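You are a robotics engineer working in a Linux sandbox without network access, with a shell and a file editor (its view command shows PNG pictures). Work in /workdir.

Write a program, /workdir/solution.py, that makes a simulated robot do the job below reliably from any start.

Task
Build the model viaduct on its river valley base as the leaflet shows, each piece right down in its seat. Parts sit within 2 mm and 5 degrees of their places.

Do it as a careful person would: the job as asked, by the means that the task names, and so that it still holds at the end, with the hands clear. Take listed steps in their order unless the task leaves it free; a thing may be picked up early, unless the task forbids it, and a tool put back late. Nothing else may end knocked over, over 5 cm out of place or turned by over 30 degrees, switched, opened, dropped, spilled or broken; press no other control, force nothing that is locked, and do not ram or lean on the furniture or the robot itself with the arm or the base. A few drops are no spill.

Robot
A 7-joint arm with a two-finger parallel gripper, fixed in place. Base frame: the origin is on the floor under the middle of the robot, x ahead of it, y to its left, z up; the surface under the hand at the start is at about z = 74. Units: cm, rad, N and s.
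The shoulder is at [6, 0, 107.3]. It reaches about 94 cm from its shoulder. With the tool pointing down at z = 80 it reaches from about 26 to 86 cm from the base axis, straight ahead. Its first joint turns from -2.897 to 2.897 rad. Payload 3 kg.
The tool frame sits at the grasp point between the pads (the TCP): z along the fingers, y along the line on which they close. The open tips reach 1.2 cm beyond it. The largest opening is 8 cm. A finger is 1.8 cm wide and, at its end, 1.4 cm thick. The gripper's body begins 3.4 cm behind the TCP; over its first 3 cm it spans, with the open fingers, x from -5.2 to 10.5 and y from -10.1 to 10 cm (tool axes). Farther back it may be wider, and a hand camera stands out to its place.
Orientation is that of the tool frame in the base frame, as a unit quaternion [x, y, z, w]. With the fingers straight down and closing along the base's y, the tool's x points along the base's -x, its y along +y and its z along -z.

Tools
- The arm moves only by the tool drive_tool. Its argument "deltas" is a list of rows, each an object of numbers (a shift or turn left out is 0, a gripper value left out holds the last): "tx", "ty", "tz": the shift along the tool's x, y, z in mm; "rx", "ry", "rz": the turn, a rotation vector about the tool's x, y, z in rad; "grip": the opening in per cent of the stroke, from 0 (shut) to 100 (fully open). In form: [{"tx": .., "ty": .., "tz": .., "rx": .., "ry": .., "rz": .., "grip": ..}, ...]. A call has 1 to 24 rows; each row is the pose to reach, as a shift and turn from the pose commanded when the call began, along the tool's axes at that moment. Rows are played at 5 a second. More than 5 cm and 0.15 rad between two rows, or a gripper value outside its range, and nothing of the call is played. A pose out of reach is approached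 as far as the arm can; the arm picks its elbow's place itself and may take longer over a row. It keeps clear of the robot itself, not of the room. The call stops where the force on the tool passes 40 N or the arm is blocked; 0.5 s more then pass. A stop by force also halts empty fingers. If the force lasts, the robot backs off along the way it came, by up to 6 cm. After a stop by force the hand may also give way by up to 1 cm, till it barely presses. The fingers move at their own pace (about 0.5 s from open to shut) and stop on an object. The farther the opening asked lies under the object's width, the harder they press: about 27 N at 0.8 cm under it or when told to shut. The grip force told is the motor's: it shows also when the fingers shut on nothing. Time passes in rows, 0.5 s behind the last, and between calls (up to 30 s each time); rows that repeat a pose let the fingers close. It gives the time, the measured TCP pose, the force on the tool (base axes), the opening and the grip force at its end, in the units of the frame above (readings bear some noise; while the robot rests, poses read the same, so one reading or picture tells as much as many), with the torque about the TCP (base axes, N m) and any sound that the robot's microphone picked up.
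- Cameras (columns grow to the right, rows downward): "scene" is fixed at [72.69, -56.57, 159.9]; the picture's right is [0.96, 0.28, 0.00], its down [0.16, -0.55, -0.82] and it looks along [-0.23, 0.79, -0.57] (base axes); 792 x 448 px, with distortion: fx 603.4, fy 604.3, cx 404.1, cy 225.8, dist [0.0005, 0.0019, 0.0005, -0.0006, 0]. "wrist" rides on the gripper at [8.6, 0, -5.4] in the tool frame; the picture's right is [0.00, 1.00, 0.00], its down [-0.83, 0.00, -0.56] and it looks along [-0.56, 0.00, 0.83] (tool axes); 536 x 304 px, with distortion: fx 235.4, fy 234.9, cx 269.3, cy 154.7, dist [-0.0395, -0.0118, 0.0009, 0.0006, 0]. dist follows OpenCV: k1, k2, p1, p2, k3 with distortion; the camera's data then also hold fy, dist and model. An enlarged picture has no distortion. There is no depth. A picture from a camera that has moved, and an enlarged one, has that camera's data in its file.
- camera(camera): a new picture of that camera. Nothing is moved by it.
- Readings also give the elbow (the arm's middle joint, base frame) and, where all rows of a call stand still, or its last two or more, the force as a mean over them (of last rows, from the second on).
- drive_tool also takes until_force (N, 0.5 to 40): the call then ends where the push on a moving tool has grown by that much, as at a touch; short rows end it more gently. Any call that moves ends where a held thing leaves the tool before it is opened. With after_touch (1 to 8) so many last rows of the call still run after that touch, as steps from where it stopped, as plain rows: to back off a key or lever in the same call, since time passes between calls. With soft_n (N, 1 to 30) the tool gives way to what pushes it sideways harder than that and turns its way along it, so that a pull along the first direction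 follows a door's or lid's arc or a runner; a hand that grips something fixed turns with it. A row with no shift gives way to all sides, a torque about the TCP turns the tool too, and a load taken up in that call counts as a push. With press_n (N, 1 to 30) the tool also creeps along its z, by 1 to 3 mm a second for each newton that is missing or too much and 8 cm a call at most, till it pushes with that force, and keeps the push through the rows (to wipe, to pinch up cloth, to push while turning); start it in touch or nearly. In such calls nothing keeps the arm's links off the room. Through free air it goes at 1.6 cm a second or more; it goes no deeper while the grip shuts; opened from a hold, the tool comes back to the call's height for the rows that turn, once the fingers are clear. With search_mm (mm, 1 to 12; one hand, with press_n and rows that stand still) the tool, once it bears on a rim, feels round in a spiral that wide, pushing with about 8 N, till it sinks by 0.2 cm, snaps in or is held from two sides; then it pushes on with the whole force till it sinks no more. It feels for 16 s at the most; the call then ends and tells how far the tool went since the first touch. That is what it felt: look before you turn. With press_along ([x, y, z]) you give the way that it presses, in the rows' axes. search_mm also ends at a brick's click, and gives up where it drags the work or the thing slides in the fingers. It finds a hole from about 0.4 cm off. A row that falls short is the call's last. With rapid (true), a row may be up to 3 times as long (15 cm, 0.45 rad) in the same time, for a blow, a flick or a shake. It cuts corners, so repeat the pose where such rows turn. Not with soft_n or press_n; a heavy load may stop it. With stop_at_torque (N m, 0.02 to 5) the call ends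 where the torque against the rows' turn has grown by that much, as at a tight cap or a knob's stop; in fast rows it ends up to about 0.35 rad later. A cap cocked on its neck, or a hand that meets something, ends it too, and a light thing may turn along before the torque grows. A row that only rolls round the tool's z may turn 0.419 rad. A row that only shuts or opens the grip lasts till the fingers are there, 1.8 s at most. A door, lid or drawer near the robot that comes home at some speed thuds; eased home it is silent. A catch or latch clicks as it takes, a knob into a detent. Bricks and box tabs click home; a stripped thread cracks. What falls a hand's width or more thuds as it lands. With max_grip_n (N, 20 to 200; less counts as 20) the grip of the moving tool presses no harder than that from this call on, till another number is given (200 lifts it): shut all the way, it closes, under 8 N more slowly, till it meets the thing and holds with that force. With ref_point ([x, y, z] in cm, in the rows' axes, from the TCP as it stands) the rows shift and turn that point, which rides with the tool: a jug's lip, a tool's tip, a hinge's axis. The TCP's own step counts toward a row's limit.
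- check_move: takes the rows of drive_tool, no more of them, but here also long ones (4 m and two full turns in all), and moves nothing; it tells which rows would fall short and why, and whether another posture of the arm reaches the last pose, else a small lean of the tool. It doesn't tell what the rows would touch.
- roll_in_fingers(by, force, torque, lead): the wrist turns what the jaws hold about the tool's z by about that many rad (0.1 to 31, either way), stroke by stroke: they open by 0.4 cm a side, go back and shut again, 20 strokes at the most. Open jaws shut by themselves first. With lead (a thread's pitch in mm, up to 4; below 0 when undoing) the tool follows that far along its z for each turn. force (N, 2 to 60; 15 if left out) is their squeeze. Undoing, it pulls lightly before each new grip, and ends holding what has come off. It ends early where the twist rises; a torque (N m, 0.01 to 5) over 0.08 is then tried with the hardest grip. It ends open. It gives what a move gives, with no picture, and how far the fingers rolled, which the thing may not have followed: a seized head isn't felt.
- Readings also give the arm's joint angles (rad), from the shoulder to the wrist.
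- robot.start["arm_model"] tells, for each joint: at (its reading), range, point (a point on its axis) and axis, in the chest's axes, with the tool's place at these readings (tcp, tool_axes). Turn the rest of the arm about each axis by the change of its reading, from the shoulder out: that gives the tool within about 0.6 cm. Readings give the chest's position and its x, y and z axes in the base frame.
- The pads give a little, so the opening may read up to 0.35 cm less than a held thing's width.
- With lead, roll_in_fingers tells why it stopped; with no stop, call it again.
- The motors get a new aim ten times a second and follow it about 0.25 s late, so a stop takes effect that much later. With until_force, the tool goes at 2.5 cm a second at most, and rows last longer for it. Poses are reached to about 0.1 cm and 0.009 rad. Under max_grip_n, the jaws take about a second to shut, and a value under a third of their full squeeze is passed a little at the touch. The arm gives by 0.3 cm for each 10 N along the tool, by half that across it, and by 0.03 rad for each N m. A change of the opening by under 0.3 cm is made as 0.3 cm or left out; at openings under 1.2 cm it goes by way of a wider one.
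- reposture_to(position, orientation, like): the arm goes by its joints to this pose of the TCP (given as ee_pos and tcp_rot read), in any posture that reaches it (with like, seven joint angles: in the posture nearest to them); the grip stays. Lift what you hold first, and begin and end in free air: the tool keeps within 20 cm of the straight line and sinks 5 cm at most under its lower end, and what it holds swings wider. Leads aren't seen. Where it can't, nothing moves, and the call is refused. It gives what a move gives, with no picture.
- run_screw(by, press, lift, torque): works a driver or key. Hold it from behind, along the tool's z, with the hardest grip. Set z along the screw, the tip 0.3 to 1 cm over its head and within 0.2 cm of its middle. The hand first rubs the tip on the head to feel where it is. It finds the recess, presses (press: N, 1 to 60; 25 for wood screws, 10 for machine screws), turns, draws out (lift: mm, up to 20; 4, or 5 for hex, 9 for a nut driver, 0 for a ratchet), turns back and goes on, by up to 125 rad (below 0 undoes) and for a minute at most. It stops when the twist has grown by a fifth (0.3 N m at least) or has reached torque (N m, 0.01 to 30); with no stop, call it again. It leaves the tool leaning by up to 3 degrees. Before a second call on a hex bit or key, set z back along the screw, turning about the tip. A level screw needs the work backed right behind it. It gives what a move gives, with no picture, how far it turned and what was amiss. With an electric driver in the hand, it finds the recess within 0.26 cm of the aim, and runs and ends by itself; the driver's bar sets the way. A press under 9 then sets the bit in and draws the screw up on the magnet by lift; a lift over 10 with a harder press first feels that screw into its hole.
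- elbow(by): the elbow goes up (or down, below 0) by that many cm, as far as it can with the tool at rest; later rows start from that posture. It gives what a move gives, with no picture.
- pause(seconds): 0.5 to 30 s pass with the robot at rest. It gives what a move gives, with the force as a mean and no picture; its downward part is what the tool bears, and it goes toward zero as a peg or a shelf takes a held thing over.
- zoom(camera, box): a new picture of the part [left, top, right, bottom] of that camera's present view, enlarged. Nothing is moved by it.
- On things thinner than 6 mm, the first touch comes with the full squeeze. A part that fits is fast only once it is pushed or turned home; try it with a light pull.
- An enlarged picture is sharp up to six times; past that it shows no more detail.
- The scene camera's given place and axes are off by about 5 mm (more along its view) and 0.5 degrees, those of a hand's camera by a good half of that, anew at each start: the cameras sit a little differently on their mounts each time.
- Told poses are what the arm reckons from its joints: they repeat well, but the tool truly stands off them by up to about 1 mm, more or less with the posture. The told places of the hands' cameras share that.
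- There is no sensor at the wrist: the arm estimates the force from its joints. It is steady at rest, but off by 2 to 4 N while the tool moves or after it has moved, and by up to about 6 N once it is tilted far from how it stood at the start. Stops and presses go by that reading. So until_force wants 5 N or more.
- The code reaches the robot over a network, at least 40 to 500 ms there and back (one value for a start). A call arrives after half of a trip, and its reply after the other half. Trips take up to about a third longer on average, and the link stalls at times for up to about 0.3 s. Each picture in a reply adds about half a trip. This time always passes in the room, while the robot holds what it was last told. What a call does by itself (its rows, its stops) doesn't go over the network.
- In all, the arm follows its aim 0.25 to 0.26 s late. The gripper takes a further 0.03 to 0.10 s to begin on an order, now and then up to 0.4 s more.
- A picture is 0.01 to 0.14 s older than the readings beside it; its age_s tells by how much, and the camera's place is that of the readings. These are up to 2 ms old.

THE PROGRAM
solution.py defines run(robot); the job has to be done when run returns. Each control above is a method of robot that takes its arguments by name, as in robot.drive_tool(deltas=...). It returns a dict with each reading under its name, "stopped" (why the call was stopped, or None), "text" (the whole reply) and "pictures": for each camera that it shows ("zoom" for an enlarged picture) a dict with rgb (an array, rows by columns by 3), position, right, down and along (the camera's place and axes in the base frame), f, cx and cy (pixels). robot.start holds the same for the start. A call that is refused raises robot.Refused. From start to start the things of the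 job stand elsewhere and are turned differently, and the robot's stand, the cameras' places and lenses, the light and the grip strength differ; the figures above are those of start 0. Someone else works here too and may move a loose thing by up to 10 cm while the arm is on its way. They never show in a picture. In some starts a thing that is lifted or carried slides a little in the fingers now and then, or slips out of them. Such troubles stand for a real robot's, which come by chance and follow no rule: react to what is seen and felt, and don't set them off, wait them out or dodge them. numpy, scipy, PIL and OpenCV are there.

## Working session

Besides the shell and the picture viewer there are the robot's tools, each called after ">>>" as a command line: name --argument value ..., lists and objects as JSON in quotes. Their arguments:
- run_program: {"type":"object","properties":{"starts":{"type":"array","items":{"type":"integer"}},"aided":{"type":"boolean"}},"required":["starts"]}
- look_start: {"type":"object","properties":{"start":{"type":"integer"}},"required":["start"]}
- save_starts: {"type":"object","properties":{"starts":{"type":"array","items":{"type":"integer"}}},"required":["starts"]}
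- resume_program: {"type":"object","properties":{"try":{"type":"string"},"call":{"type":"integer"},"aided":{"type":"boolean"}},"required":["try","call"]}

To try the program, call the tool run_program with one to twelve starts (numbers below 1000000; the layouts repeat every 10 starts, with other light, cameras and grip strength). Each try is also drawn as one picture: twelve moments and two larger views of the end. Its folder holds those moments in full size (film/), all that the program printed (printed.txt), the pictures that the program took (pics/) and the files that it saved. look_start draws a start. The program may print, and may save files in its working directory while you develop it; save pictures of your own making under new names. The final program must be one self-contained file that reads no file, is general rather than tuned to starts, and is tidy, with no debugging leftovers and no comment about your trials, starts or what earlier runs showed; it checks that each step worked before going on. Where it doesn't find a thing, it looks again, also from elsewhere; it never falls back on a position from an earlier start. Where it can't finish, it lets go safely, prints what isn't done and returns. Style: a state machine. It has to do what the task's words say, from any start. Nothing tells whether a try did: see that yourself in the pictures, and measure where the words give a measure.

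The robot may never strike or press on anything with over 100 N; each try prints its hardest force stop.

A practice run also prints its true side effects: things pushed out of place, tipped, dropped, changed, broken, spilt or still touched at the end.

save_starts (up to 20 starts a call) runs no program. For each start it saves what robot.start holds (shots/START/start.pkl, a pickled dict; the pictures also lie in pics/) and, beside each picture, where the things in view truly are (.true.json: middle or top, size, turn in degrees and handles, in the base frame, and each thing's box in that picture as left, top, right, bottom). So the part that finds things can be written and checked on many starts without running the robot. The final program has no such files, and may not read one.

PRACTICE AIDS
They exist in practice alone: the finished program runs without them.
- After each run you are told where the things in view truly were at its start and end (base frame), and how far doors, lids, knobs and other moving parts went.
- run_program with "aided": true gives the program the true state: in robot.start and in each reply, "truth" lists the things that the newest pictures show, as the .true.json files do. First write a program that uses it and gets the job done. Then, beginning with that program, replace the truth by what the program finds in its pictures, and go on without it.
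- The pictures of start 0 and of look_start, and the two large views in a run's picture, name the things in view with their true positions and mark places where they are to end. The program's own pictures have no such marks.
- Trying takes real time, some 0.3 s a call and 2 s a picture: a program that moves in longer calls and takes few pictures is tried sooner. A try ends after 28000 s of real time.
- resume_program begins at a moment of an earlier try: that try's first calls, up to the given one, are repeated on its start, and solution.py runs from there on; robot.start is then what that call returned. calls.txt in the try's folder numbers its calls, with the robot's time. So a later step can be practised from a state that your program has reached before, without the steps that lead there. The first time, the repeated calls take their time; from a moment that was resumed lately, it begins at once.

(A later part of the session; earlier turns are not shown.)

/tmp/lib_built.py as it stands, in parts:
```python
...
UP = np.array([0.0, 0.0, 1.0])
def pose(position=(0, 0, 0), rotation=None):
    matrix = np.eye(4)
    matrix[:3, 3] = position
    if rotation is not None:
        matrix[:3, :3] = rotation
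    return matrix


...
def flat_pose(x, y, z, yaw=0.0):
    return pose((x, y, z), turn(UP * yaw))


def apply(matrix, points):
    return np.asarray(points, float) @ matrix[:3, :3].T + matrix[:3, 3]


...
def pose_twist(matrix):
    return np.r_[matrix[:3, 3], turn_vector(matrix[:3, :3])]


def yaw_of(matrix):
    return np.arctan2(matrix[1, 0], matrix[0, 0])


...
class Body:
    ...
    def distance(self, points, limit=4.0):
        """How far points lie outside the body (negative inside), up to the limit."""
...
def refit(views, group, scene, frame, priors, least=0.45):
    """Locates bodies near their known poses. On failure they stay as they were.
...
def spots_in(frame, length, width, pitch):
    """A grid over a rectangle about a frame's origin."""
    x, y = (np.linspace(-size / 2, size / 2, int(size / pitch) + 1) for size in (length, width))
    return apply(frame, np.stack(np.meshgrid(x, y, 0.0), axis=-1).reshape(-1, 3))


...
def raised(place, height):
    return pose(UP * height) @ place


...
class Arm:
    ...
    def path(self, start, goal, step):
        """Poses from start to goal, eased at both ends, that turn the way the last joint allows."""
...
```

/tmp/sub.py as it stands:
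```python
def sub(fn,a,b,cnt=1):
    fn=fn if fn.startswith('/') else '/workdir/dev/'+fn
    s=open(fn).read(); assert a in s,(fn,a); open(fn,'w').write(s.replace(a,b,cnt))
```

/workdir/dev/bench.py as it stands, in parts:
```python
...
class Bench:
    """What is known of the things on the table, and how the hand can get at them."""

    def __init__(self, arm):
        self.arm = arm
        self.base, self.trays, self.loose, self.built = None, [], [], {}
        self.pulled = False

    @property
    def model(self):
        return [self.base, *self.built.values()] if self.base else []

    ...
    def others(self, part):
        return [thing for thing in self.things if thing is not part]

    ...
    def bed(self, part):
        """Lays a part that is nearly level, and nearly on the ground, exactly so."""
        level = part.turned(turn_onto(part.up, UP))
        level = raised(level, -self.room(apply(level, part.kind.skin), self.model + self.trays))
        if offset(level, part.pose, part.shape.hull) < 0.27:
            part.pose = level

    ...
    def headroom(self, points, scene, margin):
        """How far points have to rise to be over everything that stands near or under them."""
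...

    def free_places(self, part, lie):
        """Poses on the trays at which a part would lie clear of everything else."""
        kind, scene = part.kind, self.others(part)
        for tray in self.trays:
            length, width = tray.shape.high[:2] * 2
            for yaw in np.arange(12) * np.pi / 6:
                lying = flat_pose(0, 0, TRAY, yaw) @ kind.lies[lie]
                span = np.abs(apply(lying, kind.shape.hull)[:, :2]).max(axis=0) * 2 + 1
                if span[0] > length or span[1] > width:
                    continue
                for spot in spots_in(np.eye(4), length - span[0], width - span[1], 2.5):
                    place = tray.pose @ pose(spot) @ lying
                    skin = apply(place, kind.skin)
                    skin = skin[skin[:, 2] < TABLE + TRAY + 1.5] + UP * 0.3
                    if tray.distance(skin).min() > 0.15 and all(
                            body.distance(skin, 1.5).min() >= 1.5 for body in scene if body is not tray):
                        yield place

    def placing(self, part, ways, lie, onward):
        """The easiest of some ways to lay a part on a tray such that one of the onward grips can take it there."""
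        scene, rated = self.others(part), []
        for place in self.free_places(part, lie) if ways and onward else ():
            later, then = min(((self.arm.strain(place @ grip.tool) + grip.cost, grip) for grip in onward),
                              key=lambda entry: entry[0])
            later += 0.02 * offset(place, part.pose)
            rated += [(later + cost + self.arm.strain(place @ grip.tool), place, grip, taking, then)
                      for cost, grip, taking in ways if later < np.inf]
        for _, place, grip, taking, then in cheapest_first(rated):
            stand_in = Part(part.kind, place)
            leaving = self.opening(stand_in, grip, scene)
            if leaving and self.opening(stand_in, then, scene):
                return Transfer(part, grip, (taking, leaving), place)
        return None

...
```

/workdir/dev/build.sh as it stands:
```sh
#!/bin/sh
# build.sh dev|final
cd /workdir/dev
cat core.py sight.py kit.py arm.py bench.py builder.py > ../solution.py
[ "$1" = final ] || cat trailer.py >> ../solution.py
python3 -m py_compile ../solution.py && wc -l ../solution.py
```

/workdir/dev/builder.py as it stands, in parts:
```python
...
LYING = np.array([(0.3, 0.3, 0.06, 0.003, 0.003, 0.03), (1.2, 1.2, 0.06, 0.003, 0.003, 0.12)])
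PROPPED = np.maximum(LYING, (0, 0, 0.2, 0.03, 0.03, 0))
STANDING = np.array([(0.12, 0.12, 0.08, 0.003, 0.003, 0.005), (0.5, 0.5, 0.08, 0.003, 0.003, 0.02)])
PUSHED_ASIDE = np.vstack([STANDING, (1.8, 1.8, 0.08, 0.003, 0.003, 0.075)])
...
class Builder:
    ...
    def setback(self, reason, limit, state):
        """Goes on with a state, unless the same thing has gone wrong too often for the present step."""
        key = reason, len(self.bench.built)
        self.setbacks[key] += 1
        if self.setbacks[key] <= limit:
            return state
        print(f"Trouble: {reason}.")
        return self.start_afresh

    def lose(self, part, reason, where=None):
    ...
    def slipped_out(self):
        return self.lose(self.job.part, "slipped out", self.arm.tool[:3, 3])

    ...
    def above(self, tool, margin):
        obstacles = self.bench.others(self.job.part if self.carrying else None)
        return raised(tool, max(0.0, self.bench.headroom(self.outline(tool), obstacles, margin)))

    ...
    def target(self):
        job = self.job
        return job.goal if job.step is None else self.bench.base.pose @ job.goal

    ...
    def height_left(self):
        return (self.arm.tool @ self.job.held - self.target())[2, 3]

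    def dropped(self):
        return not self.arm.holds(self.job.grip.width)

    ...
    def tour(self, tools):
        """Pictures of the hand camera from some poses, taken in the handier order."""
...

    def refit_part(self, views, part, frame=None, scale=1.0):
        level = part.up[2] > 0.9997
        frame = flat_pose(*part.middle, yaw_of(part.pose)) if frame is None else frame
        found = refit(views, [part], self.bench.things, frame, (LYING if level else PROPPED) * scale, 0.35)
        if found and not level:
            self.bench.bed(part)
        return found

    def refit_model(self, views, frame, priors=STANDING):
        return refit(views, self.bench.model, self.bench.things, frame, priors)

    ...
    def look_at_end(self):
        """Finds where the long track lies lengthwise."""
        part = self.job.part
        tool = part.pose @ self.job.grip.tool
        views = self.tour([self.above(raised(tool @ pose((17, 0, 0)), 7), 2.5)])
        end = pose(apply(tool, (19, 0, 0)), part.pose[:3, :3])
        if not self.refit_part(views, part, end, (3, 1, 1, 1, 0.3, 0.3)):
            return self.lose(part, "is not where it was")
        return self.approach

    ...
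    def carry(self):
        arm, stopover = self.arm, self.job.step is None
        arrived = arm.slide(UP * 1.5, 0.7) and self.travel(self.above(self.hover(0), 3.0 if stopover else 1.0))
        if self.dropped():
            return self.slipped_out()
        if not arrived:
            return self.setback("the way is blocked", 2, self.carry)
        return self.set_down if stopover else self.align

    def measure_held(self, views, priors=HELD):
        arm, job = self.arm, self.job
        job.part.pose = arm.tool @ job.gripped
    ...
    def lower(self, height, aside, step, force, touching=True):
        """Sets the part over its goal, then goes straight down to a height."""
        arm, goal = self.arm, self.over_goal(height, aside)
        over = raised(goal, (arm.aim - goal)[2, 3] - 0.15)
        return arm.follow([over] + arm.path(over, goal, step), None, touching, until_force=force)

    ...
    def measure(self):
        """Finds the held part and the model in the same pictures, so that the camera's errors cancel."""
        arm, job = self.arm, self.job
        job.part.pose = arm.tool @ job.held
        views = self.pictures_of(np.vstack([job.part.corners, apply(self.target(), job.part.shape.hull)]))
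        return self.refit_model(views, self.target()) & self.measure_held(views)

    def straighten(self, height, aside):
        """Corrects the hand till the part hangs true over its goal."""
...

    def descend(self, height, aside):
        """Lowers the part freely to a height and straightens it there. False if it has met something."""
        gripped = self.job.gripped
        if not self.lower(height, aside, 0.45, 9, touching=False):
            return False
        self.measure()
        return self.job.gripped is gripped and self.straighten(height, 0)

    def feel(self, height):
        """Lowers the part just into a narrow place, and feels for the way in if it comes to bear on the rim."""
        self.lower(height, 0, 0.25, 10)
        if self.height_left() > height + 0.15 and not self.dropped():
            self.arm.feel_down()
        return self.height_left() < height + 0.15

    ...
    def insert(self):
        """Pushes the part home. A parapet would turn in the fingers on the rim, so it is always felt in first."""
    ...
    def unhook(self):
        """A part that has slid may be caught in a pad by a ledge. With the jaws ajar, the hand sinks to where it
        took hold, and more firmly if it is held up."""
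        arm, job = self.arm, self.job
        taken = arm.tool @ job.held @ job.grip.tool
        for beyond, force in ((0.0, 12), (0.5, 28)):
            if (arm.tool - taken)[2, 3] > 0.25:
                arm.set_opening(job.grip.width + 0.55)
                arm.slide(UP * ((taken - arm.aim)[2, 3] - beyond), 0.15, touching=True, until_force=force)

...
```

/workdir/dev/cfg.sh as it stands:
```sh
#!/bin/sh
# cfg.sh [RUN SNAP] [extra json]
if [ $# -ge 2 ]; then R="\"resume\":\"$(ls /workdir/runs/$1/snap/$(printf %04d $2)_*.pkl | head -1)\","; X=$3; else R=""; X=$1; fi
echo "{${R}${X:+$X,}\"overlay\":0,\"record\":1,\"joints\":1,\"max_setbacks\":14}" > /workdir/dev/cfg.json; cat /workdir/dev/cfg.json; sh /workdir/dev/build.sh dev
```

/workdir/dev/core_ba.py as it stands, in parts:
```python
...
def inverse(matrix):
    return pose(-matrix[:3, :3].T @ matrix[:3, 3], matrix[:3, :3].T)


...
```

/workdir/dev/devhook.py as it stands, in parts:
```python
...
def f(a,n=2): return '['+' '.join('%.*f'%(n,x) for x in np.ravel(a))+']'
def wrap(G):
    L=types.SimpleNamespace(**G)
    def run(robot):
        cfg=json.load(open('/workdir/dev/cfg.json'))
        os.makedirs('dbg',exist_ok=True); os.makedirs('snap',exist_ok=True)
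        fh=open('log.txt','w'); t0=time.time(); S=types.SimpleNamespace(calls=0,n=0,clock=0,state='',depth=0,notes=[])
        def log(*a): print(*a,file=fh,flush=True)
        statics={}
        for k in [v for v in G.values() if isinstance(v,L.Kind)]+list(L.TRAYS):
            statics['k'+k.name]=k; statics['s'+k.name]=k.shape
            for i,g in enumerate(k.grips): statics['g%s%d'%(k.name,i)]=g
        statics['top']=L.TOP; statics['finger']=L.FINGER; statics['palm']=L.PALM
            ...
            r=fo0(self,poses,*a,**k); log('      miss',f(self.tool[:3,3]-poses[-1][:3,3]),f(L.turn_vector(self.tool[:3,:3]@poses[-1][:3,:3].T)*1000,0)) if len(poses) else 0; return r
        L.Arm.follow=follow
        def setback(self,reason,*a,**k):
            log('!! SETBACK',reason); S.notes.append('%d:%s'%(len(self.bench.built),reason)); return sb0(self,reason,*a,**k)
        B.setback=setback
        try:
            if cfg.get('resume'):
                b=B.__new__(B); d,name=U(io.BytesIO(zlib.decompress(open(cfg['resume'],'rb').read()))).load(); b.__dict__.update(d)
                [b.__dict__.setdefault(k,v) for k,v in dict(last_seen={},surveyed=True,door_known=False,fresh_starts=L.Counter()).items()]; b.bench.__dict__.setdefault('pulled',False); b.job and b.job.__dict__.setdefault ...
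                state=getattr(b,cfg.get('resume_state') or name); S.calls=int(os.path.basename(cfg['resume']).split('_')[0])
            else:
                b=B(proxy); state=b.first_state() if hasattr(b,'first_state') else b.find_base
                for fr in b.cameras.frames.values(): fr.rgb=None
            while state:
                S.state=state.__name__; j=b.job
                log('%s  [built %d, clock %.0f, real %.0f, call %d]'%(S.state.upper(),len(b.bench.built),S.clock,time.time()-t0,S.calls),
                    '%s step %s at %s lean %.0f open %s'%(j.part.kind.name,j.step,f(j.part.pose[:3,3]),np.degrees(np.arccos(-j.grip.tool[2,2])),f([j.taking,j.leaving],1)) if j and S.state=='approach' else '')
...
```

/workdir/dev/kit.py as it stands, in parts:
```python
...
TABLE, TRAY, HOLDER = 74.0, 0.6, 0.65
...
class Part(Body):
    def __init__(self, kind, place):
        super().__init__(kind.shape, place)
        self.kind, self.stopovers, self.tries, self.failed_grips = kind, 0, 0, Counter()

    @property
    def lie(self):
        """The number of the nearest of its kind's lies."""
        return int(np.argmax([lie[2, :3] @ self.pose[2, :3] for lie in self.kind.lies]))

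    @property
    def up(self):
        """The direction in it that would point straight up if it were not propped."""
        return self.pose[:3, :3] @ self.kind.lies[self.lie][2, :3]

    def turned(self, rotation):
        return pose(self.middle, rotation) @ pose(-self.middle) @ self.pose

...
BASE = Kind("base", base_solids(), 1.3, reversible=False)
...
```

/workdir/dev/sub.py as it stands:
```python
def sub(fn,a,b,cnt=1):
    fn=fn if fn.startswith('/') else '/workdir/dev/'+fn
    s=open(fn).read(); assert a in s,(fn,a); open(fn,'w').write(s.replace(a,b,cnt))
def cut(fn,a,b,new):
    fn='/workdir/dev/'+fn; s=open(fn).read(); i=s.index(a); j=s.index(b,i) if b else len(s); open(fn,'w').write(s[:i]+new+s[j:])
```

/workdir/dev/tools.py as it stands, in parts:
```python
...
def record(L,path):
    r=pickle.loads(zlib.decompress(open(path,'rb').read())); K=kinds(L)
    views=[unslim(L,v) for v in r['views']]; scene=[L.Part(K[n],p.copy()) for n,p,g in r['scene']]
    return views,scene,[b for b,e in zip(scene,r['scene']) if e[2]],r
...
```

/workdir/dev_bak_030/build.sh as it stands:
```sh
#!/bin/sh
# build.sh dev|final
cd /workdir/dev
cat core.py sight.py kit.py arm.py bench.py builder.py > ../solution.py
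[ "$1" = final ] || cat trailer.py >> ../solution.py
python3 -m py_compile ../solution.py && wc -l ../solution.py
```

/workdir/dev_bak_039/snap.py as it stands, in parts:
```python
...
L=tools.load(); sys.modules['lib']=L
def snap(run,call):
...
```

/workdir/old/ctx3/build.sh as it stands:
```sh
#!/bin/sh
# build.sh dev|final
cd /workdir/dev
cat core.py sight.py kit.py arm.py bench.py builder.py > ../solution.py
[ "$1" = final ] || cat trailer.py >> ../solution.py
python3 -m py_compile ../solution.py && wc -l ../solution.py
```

View /tmp/w.png

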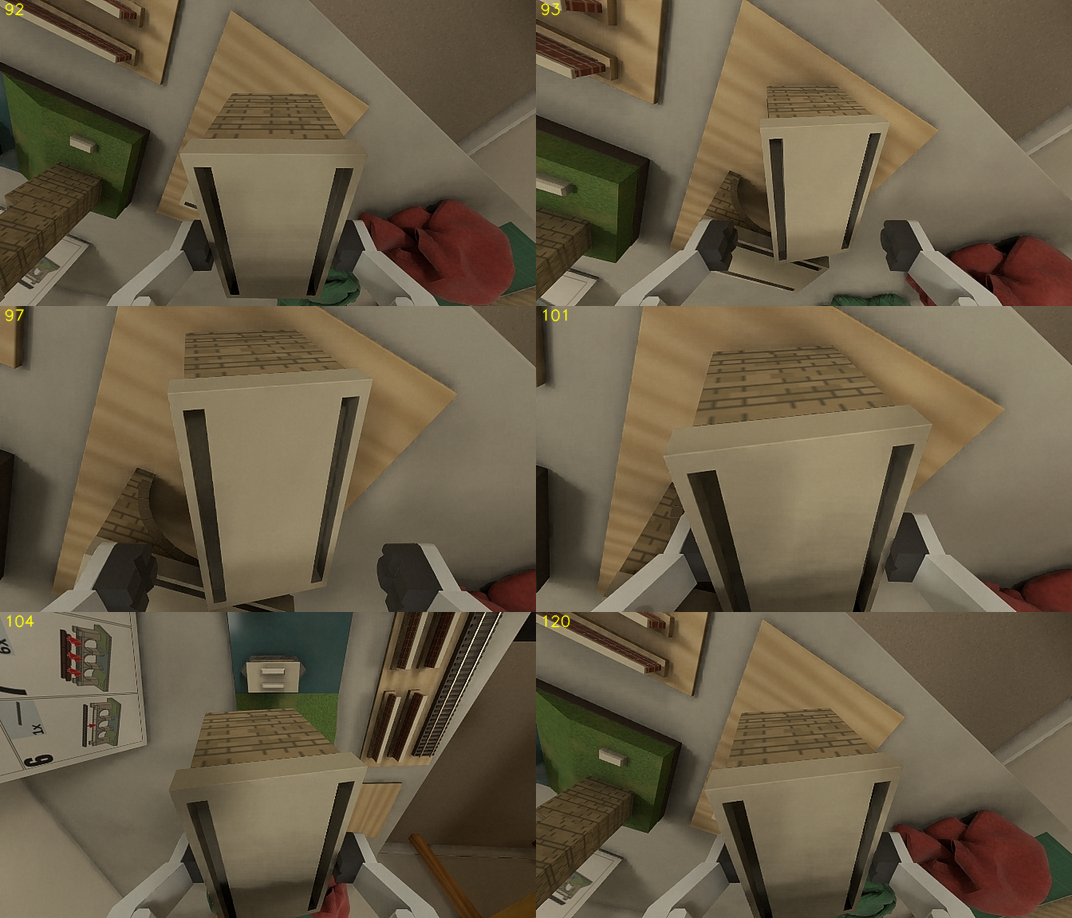

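```bash
cd /workdir; cat > /tmp/e.py <<'E'
import sys; sys.path.insert(0,'/workdir/dev')
from sub import *
sub('builder.py','((0.0, 12), (0.5, 28))','((0.0, 12), (0.6, 22), (1.2, 30))')
cut('bench.py','    def free_places(','    def placing(','''    def free_places(self, part, lie):
        """Poses on the trays into which a part could be lowered clear of everything else."""
        kind = part.kind
        for tray in self.trays:
            length, width = tray.shape.high[:2] * 2
            scene = [body for body in self.others(part) + self.no_room if body is not tray]
            scene = [body for body in scene if body.kind is BASE or tray.distance(body.corners).min() < 4]
            for yaw in np.arange(12) * np.pi / 6:
                lying = flat_pose(0, 0, TRAY, yaw) @ kind.lies[lie]
                span = np.abs(apply(lying, kind.shape.hull)[:, :2]).max(axis=0) * 2 + 1
                if span[0] > length or span[1] > width:
                    continue
                for spot in spots_in(np.eye(4), length - span[0], width - span[1], 2.5):
                    place = tray.pose @ pose(spot) @ lying
                    skin = apply(place, kind.skin) + UP * 0.3
                    if tray.distance(skin).min() > 0.15 and self.headroom(skin, scene, 1.3) < 1.3:
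                        yield place

''')
sub('bench.py','''        self.pulled = False
''','''        self.no_room, self.pulled = [], False
''')
sub('bench.py','''    """What is known of the things on the table, and how the hand can get at them."""''','''    """What is known of the things on the table, and how the hand can get at them.

    `no_room` holds stand-ins for places where a part met something as it was set down."""''')
sub('builder.py','''        if self.dropped():
            return self.slipped_out()
        job.part.pose = self.target()
        job.part.stopovers += 1
''','''        if self.dropped():
            return self.slipped_out()
        if self.height_left() > 1.5:
            self.bench.no_room.append(Part(job.part.kind, self.target()))
            return self.setback(f"the {job.part.kind.name} cannot be set down", 3, self.put_back)
        job.part.pose = self.target()
        job.part.stopovers += 1
''')
cut('builder.py','    def descend(','    def feel(','''    def descend(self, height, aside):
        """Lowers the part freely to a height and straightens it there. False if it has met something."""
        job, before = self.job, self.job.gripped
        if not self.lower(height, aside, 0.45, 9, touching=False):
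            return False
        self.measure()
        pushed_up = job.part.corners - apply(self.arm.tool @ before, job.part.shape.hull)
        return (job.gripped is before or pushed_up[:, 2].max() < 0) and self.straighten(height, 0)

''')
cut('builder.py','    def refit_part(','    def refit_model(','''    def refit_part(self, views, part, frame=None, scale=1.0):
        level = part.level
        frame = flat_pose(*part.middle, yaw_of(part.pose)) if frame is None else frame
        found = refit(views, [part], self.bench.things, frame, (LYING if level else PROPPED) * scale, 0.35)
        if found and not (level and part.level):
            self.bench.bed(part)
        return found

''')
cut('builder.py','LYING = ','STANDING = ','''LYING = np.array([(0.3, 0.3, 0.06, 0.003, 0.003, 0.03), (1.2, 1.2, 0.06, 0.003, 0.003, 0.12),
                  (0.5, 0.5, 0.25, 0.08, 0.08, 0.05)])
PROPPED = np.maximum(LYING, (0, 0, 0.2, 0.03, 0.03, 0))
''')
sub('kit.py','''    def turned(self''','''    @property
    def level(self):
        return self.up[2] > 0.9997

    def turned(self''')
E
python3 /tmp/e.py; sed -i "s/b.bench.__dict__.setdefault('pulled',False)/b.bench.__dict__.setdefault('pulled',False); b.bench.__dict__.setdefault('no_room',[])/" dev/snap.py dev/devhook.py; cat > /tmp/t3.py <<'E'
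import sys,time; sys.path.insert(0,'/workdir/dev')
from snap import *
import tools,glob
for n in (93,97):
    views,scene,group,r=tools.record(L,glob.glob('/workdir/runs/043_start122/dbg/%03d*.pkl'%n)[0]); p=group[0]; b4=p.pose.copy()
    l0=L.locate
    def loc(*a): q=l0(*a); print('  q %.2f'%q,end=''); return q
    L.locate=loc; L.refit.__globals__['locate']=loc
    ok=L.refit(views,[p],scene,r['frame'],L.LYING,0.35); L.refit.__globals__['locate']=l0
    print(n,ok,f(L.pose_twist(L.inverse(b4)@p.pose)))
b=snap('043_start122',138); p=[p for p in b.bench.loose if p.kind is L.ARCH][0]; t=time.time()
for p in b.bench.loose: 
    if p.kind in (L.ARCH,L.HUT): t=time.time(); print(p.kind.name,len(list(b.bench.free_places(p,0))),time.time()-t)
b=snap('043_start122',15)
for p in b.bench.loose[:9]: 
    t=time.time(); print(p.kind.name,len(list(b.bench.free_places(p,0))),'%.1f'%(time.time()-t))
E
ls runs/043_start122/snap | head -16 | tr '\n' ' '; python3 /tmp/t3.py
```

```text
0015_select.pkl 0022_align.pkl 0033_select.pkl 0041_align.pkl 0052_select.pkl 0059_align.pkl 0069_select.pkl 0076_align.pkl 0086_select.pkl 0093_align.pkl 0103_select.pkl 0120_select.pkl 0128_align.pkl 0138_select.pkl 0145_align.pkl 0168_select.pkl   q 0.45  q 0.45  q 0.44  q 0.44  q 0.96  q 0.9693 True [0.14 -0.81 0.55 -0.21 0.01 -0.05]
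  q 0.37  q 0.38  q 0.38  q 0.40  q 0.95  q 0.9597 True [-0.08 -1.26 0.49 -0.21 0.00 -0.01]
hut 740 0.46413588523864746
arch 174 0.2681446075439453
arch 270 0.2688271999359131
arch 332 0.2644832134246826
pier footing 16 0.5
pier footing 20 0.5
pier 64 0.7
pier 84 0.7
abutment 43 0.7
abutment 46 0.7
hut 52 0.7
arch 32 0.4
arch 14 0.4
```

```bash
cd /workdir; cat > /tmp/e.py <<'E'
import sys; sys.path.insert(0,'/workdir/dev')
from sub import *
sub('builder.py','''        tool = part.pose @ self.job.grip.tool
        views = self.tour([self.above(raised(tool @ pose((17, 0, 0)), 7), 2.5)])
''','''        tool = pose(part.middle, (part.pose @ self.job.grip.tool)[:3, :3])
        views = self.tour([self.above(raised(tool @ pose((17, 0, 0)), 7.8), 2.5)])
''')
E
python3 /tmp/e.py; python3 dev/q.py 043_start116 9 50 | cut -c1-125; python3 dev/q.py 043_start113 6 28 | tail -16
```

```text
SELECT b9 
LOOK_AT_END b9 
   #200 n=16  -> [41.17 31.21 82.88] yaw-44.8 lean0.2 F[1.1 1.0 0.7] gap7.58/0  
   L116 track q=0.65 d=[0.05 -0.01 -0.01] r=[0.0 -0.0 0.0] (+1, best 0.65)
APPROACH b9 track step 9 at [28.97 43.12 74.57] lean 0 open [5.2 5.2]
   #202 n=8  -> [29.00 43.07 80.39] yaw-44.8 lean0.2 F[-0.4 1.4 -0.4] gap5.17/0  
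   L118 track q=0.84 d=[0 0.02 0.02] r=[0.0 -0.1 -0.0]
GRASP b9 
   #204 n=10 uf8 -> [29.03 43.09 76.04] yaw-44.8 lean0.2 F[0.3 1.2 -1.3] gap5.17/0  
   #205 n=2  -> [29.04 43.08 76.04] yaw-44.9 lean0.2 F[1.1 -0.8 -0.4] gap3.34/38  
   L119 track q=0.91 d=[0 0.04 -0.01] r=[0.1 0.2 0.2]
CARRY b9 
   #207 n=3  -> [29.03 43.07 77.53] yaw-44.9 lean0.2 F[2.3 3.8 -2.8] gap3.34/38  
   #208 n=12  -> [46.10 60.94 94.58] yaw-41.1 lean0.3 F[0.1 2.0 -0.9] gap3.34/38  
ALIGN b9 
   L120 base q=0.97 d=[0 -0.07 0.01] r=[-0.0 -0.0 -0.0]
   L121 track q=0.87 d=[0 0 -0.01] r=[0.1 -0.0 -0.0]
   #211 n=8 uf9 -> [46.02 60.81 92.26] yaw-41.1 lean0.5 F[-0.6 2.3 -2.9] gap3.34/38  
   L122 base q=0.82 d=[-0.01 0.11 0] r=[-0.2 0.1 -0.0]
   L123 track q=0.86 d=[0 0 -0] r=[-0.1 -0.1 -0.0]
INSERT b9 
   #214 n=13 uf14.0 -> [46.11 61.02 91.36] yaw-41.0 lean0.4 F[0.4 0.1 0.9] gap3.34/38 STOP row 12: the force on the tool chan
BACK_OFF b9 
   #215 n=8  -> [46.12 60.94 96.80] yaw-41.0 lean0.4 F[0.7 2.6 -3.8] gap3.34/38  
!! SETBACK the track does not go down into its seat
LOOK_ASIDE b9 
   #216 n=5  -> [41.50 55.72 97.79] yaw-41.4 lean0.2 F[1.2 1.8 -0.3] gap3.34/38  
   L124 base q=0.88 d=[-0.01 -0.04 -0.01] r=[-0.0 0.0 -0.0]
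   L125 track q=0.87 d=[0 0.01 -0.01] r=[0.2 0.5 -0.1]
CARRY b9 
   #219 n=3  -> [41.48 55.70 99.27] yaw-41.4 lean0.2 F[1.0 1.2 -1.8] gap3.34/38  
   #220 n=5  -> [46.16 60.94 94.67] yaw-41.4 lean0.9 F[0.7 1.5 -1.7] gap3.34/38  
ALIGN b9 
   L126 base q=0.97 d=[0 -0.04 0.01] r=[-0.0 0.0 0.0]
   L127 track q=0.90 d=[0 0 -0] r=[-0.0 -0.0 -0.0]
   #223 n=8 uf9 -> [45.93 60.87 92.35] yaw-41.5 lean0.9 F[0.5 2.7 -0.4] gap3.34/38  
   L128 base q=0.89 d=[0.02 0.12 -0.01] r=[-0.3 0.1 0.0]
   L129 track q=0.85 d=[0 -0.01 0] r=[-0.1 -0.1 0.0]
INSERT b9 
   #226 n=6 uf10 -> [46.08 60.93 91.37] yaw-41.4 lean0.9 F[0.4 2.1 -0.2] gap3.34/38  
   #227 n=7 uf14.0 -> [46.04 60.91 91.12] yaw-41.3 lean0.4 F[2.4 0.0 0.7] gap3.34/38 STOP row 7: the force on the tool change
RELEASE b9 
   #228 n=2  -> [46.05 60.91 91.12] yaw-41.3 lean1.0 F[2.6 2.8 0.8] gap5.25/0  
   #229 n=4  -> [46.13 60.92 94.03] yaw-41.3 lean0.9 F[1.8 2.9 -2.5] gap5.25/0  
VERIFY b9 
   #230 n=20  -> [34.32 70.80 96.33] yaw-131.5 lean11.4 F[1.8 2.3 -1.3] gap5.25/0  
   L130 base q=0.66 d=[-0.08 0.05 -0.06] r=[-0.0 -0.1 0.1] (+1, best 0.66)
   L132 track q=0.57 d=[0.03 0.05 -0.02] r=[0.4 0.2 0.1] (+3, best 0.57)
   #233 n=11  -> [57.16 50.55 96.08] yaw-131.5 lean11.2 F[0.3 2.5 0.2] gap5.25/0  
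   L136 base q=0.74 d=[0.01 -0.05 -0.03] r=[0.1 0.2 -0.1]
   L090 base q=0.79 d=[-0.03 -0.02 0.06] r=[0.1 -0.0 -0.1]
   L091 arch q=0.71 d=[0.01 0 0.01] r=[0.1 0.0 0.0]
   #150 n=24 uf9 -> [38.74 67.60 91.37] yaw-46.9 lean0.1 F[0.1 1.3 1.5] gap5.78/34  
   #151 n=3 uf9 -> [38.77 67.60 90.72] yaw-47.4 lean0.1 F[1.5 1.3 0.6] gap5.78/34  
   L092 base q=0.83 d=[0.02 -0.04 0.01] r=[0.0 0.0 0.1]
   L093 arch q=0.89 d=[0 0 0.64] r=[-0.1 0.2 -0.1]
BACK_OFF b6 
   #154 n=16  -> [38.77 67.67 102.36] yaw-47.4 lean0.1 F[-0.3 2.4 -0.1] gap5.78/34  
!! SETBACK the arch does not go down into its seat
LOOK_ASIDE b6 
   #155 n=5  -> [33.68 62.86 103.35] yaw-47.5 lean0.2 F[0.2 2.3 -1.0] gap5.78/34  
   L094 base q=0.73 d=[-0.01 0.09 -0] r=[-0.0 0.0 0.0]
   L095 arch q=0.71 d=[0 0 -0] r=[-0.1 0.1 -0.0]
PUT_BACK b6 
CARRY b6 
   #158 n=3  -> [33.62 62.92 104.82] yaw-47.4 lean0.1 F[-0.6 2.4 -0.4] gap5.78/34  
```

```bash
cd /workdir; rm -rf dev_bak_047; mkdir dev_bak_047; cp dev/*.py dev/*.sh dev_bak_047/; sh dev/build.sh final; awk 'length>120' solution.py | wc -l; python3 -m pyflakes solution.py 2>&1 | head
```

```text
2046 ../solution.py
0
python3.13: No module named pyflakes
```

>>> run_program --starts '[124,125]'

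```text
start 124: the program ran to its end; ended at 852 s after 507 calls; force stops 0; side effects: none; picture: runs/047_start124/film.png
truly, at the start (base frame, cm): river valley base middle [45.0, 59.3, 76.2], turned -50.0 degrees; pier footing middle [52.2, 21.7, 76.1], turned -36.0 degrees; viaduct pier middle [59.9, 28.9, 77.6], turned -36.0 degrees; viaduct abutment middle [65.2, 37.4, 81.9], turned -36.0 degrees; pier footing middle [57.3, 18.1, 76.1], turned -36.0 degrees; viaduct pier middle [66.4, 24.2, 77.6], turned -36.0 degrees; viaduct abutment middle [72.6, 32.0, 81.9], turned -36.0 degrees; viaduct arch middle [0.8, 75.9, 77.9], turned -63.0 degrees; viaduct arch middle [10.1, 80.6, 77.9], turned -63.0 degrees; viaduct arch middle [19.3, 85.4, 77.9], turned -63.0 degrees; ballasted track middle [28.1, 43.9, 75.2], turned -49.0 degrees; brick parapet middle [22.8, 57.8, 76.0], turned -49.0 degrees; brick parapet middle [32.0, 47.3, 76.0], turned -49.0 degrees; brick parapet middle [41.2, 36.7, 76.0], turned -49.0 degrees; brick parapet middle [25.5, 60.2, 76.0], turned -49.0 degrees; brick parapet middle [34.7, 49.6, 76.0], turned -49.0 degrees
truly, at the end (base frame, cm): river valley base middle [45.0, 59.4, 76.2], turned -50.0 degrees; pier footing middle [43.1, 64.8, 76.9], turned -50.0 degrees; viaduct pier middle [43.1, 64.8, 80.6], turned -50.0 degrees; viaduct abutment middle [35.5, 73.9, 84.9], turned 130.0 degrees; pier footing middle [50.0, 56.5, 76.9], turned -50.0 degrees; viaduct pier middle [50.1, 56.5, 80.6], turned -50.0 degrees; viaduct abutment middle [57.7, 47.4, 84.9], turned -50.0 degrees; viaduct arch middle [39.6, 69.0, 86.4], turned -50.0 degrees; viaduct arch middle [53.5, 52.4, 86.4], turned -50.0 degrees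; viaduct arch middle [46.6, 60.7, 86.4], turned -50.0 degrees; ballasted track middle [46.6, 60.6, 90.3], turned -50.0 degrees; brick parapet middle [41.4, 70.5, 90.5], turned -50.0 degrees; brick parapet middle [48.4, 62.2, 90.5], turned -50.0 degrees; brick parapet middle [51.8, 50.9, 90.5], turned -50.0 degrees; brick parapet middle [55.3, 53.8, 90.5], turned -50.0 degrees; brick parapet middle [37.8, 67.5, 90.5], turned -50.0 degrees
The viaduct is built.

start 125: the program ran to its end; ended at 665 s after 422 calls; force stops 0; side effects: none; picture: runs/047_start125/film.png
truly, at the start (base frame, cm): river valley base middle [45.1, 57.9, 76.2], turned -40.0 degrees; pier footing middle [51.9, 25.2, 76.1], turned -46.0 degrees; viaduct pier middle [60.7, 31.0, 77.6], turned -46.0 degrees; viaduct abutment middle [67.3, 38.5, 81.9], turned -46.0 degrees; pier footing middle [56.2, 20.8, 76.1], turned -46.0 degrees; viaduct pier middle [66.2, 25.3, 77.6], turned -46.0 degrees; viaduct abutment middle [73.7, 32.0, 81.9], turned -46.0 degrees; viaduct arch middle [7.0, 73.6, 77.9], turned -54.0 degrees; viaduct arch middle [15.3, 79.7, 77.9], turned -54.0 degrees; viaduct arch middle [23.7, 85.9, 77.9], turned -54.0 degrees; ballasted track middle [28.0, 43.3, 75.2], turned -46.0 degrees; brick parapet middle [21.9, 57.0, 76.0], turned -46.0 degrees; brick parapet middle [31.7, 47.0, 76.0], turned -46.0 degrees; brick parapet middle [41.5, 37.0, 76.0], turned -46.0 degrees; brick parapet middle [24.5, 59.5, 76.0], turned -46.0 degrees; brick parapet middle [34.3, 49.5, 76.0], turned -46.0 degrees
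truly, at the end (base frame, cm): river valley base middle [45.1, 57.9, 76.2], turned -40.0 degrees; pier footing middle [42.2, 62.9, 76.9], turned -40.0 degrees; viaduct pier middle [42.2, 62.9, 80.6], turned -40.0 degrees; viaduct abutment middle [33.1, 70.5, 84.9], turned 141.0 degrees; pier footing middle [50.5, 56.0, 76.9], turned -40.0 degrees; viaduct pier middle [50.6, 56.0, 80.6], turned -40.0 degrees; viaduct abutment middle [59.7, 48.4, 84.9], turned -40.0 degrees; viaduct arch middle [38.1, 66.4, 86.4], turned -40.0 degrees; viaduct arch middle [46.4, 59.5, 86.4], turned -40.0 degrees; viaduct arch middle [54.7, 52.6, 86.4], turned 140.0 degrees; ballasted track middle [46.4, 59.4, 90.3], turned -40.0 degrees; brick parapet middle [39.6, 68.2, 90.5], turned -40.0 degrees; brick parapet middle [47.9, 61.3, 90.5], turned -40.0 degrees; brick parapet middle [44.9, 57.8, 90.5], turned -40.0 degrees; brick parapet middle [56.2, 54.3, 90.5], turned 140.0 degrees; brick parapet middle [36.7, 64.6, 90.5], turned -40.0 degrees
The viaduct is built.
```

View /workdir/runs/047_start124/film.png

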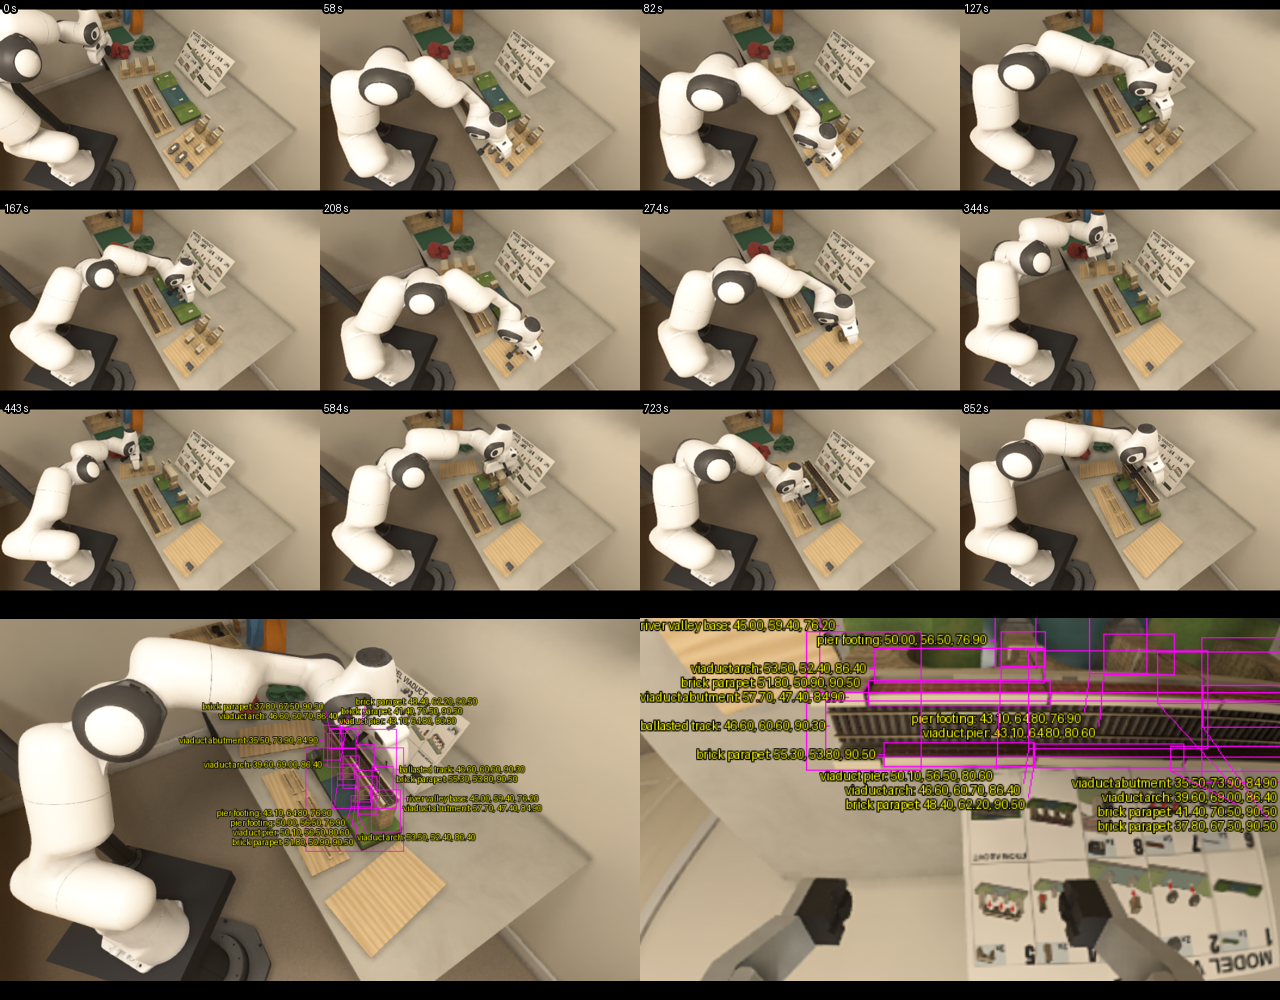

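```bash
cd /workdir; cp solution.py old/final_047.py; ls runs/047_start124 runs/047_start124/film
```

```text
runs/047_start124:
calls.txt
film
film.png
pics
printed.txt
solution.py

runs/047_start124/film:
00_0s.png
01_58s.png
02_82s.png
03_127s.png
04_167s.png
05_208s.png
06_274s.png
07_344s.png
08_443s.png
09_584s.png
10_723s.png
11_852s.png
```

```bash
cd /workdir; cat > /tmp/e.py <<'E'
import sys; sys.path.insert(0,'/workdir/dev')
from sub import *
sub('builder.py','''        if self.setbacks[key] <= limit:
            return state
        print(f"Trouble: {reason}.")
        return self.start_afresh
''','''        print(f"After {len(self.bench.built)} pieces: {reason}.")
        return state if self.setbacks[key] <= limit else self.start_afresh
''')
sub('devhook.py',"""    L=types.SimpleNamespace(**G)
""","""    L=types.SimpleNamespace(**G); G['print']=lambda *a:None if str(a[0]).startswith('After') else print(*a)
""")
E
python3 /tmp/e.py; sh dev/cfg.sh '"hook":"hk_stress","count":3,"stop_stuck":1,"stop_built":9,"steps":[0,1,2,4,5,6,7,8]'
```

```text
{"hook":"hk_stress","count":3,"stop_stuck":1,"stop_built":9,"steps":[0,1,2,4,5,6,7,8],"overlay":0,"record":1,"joints":1,"max_setbacks":14}
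2051 ../solution.py
```

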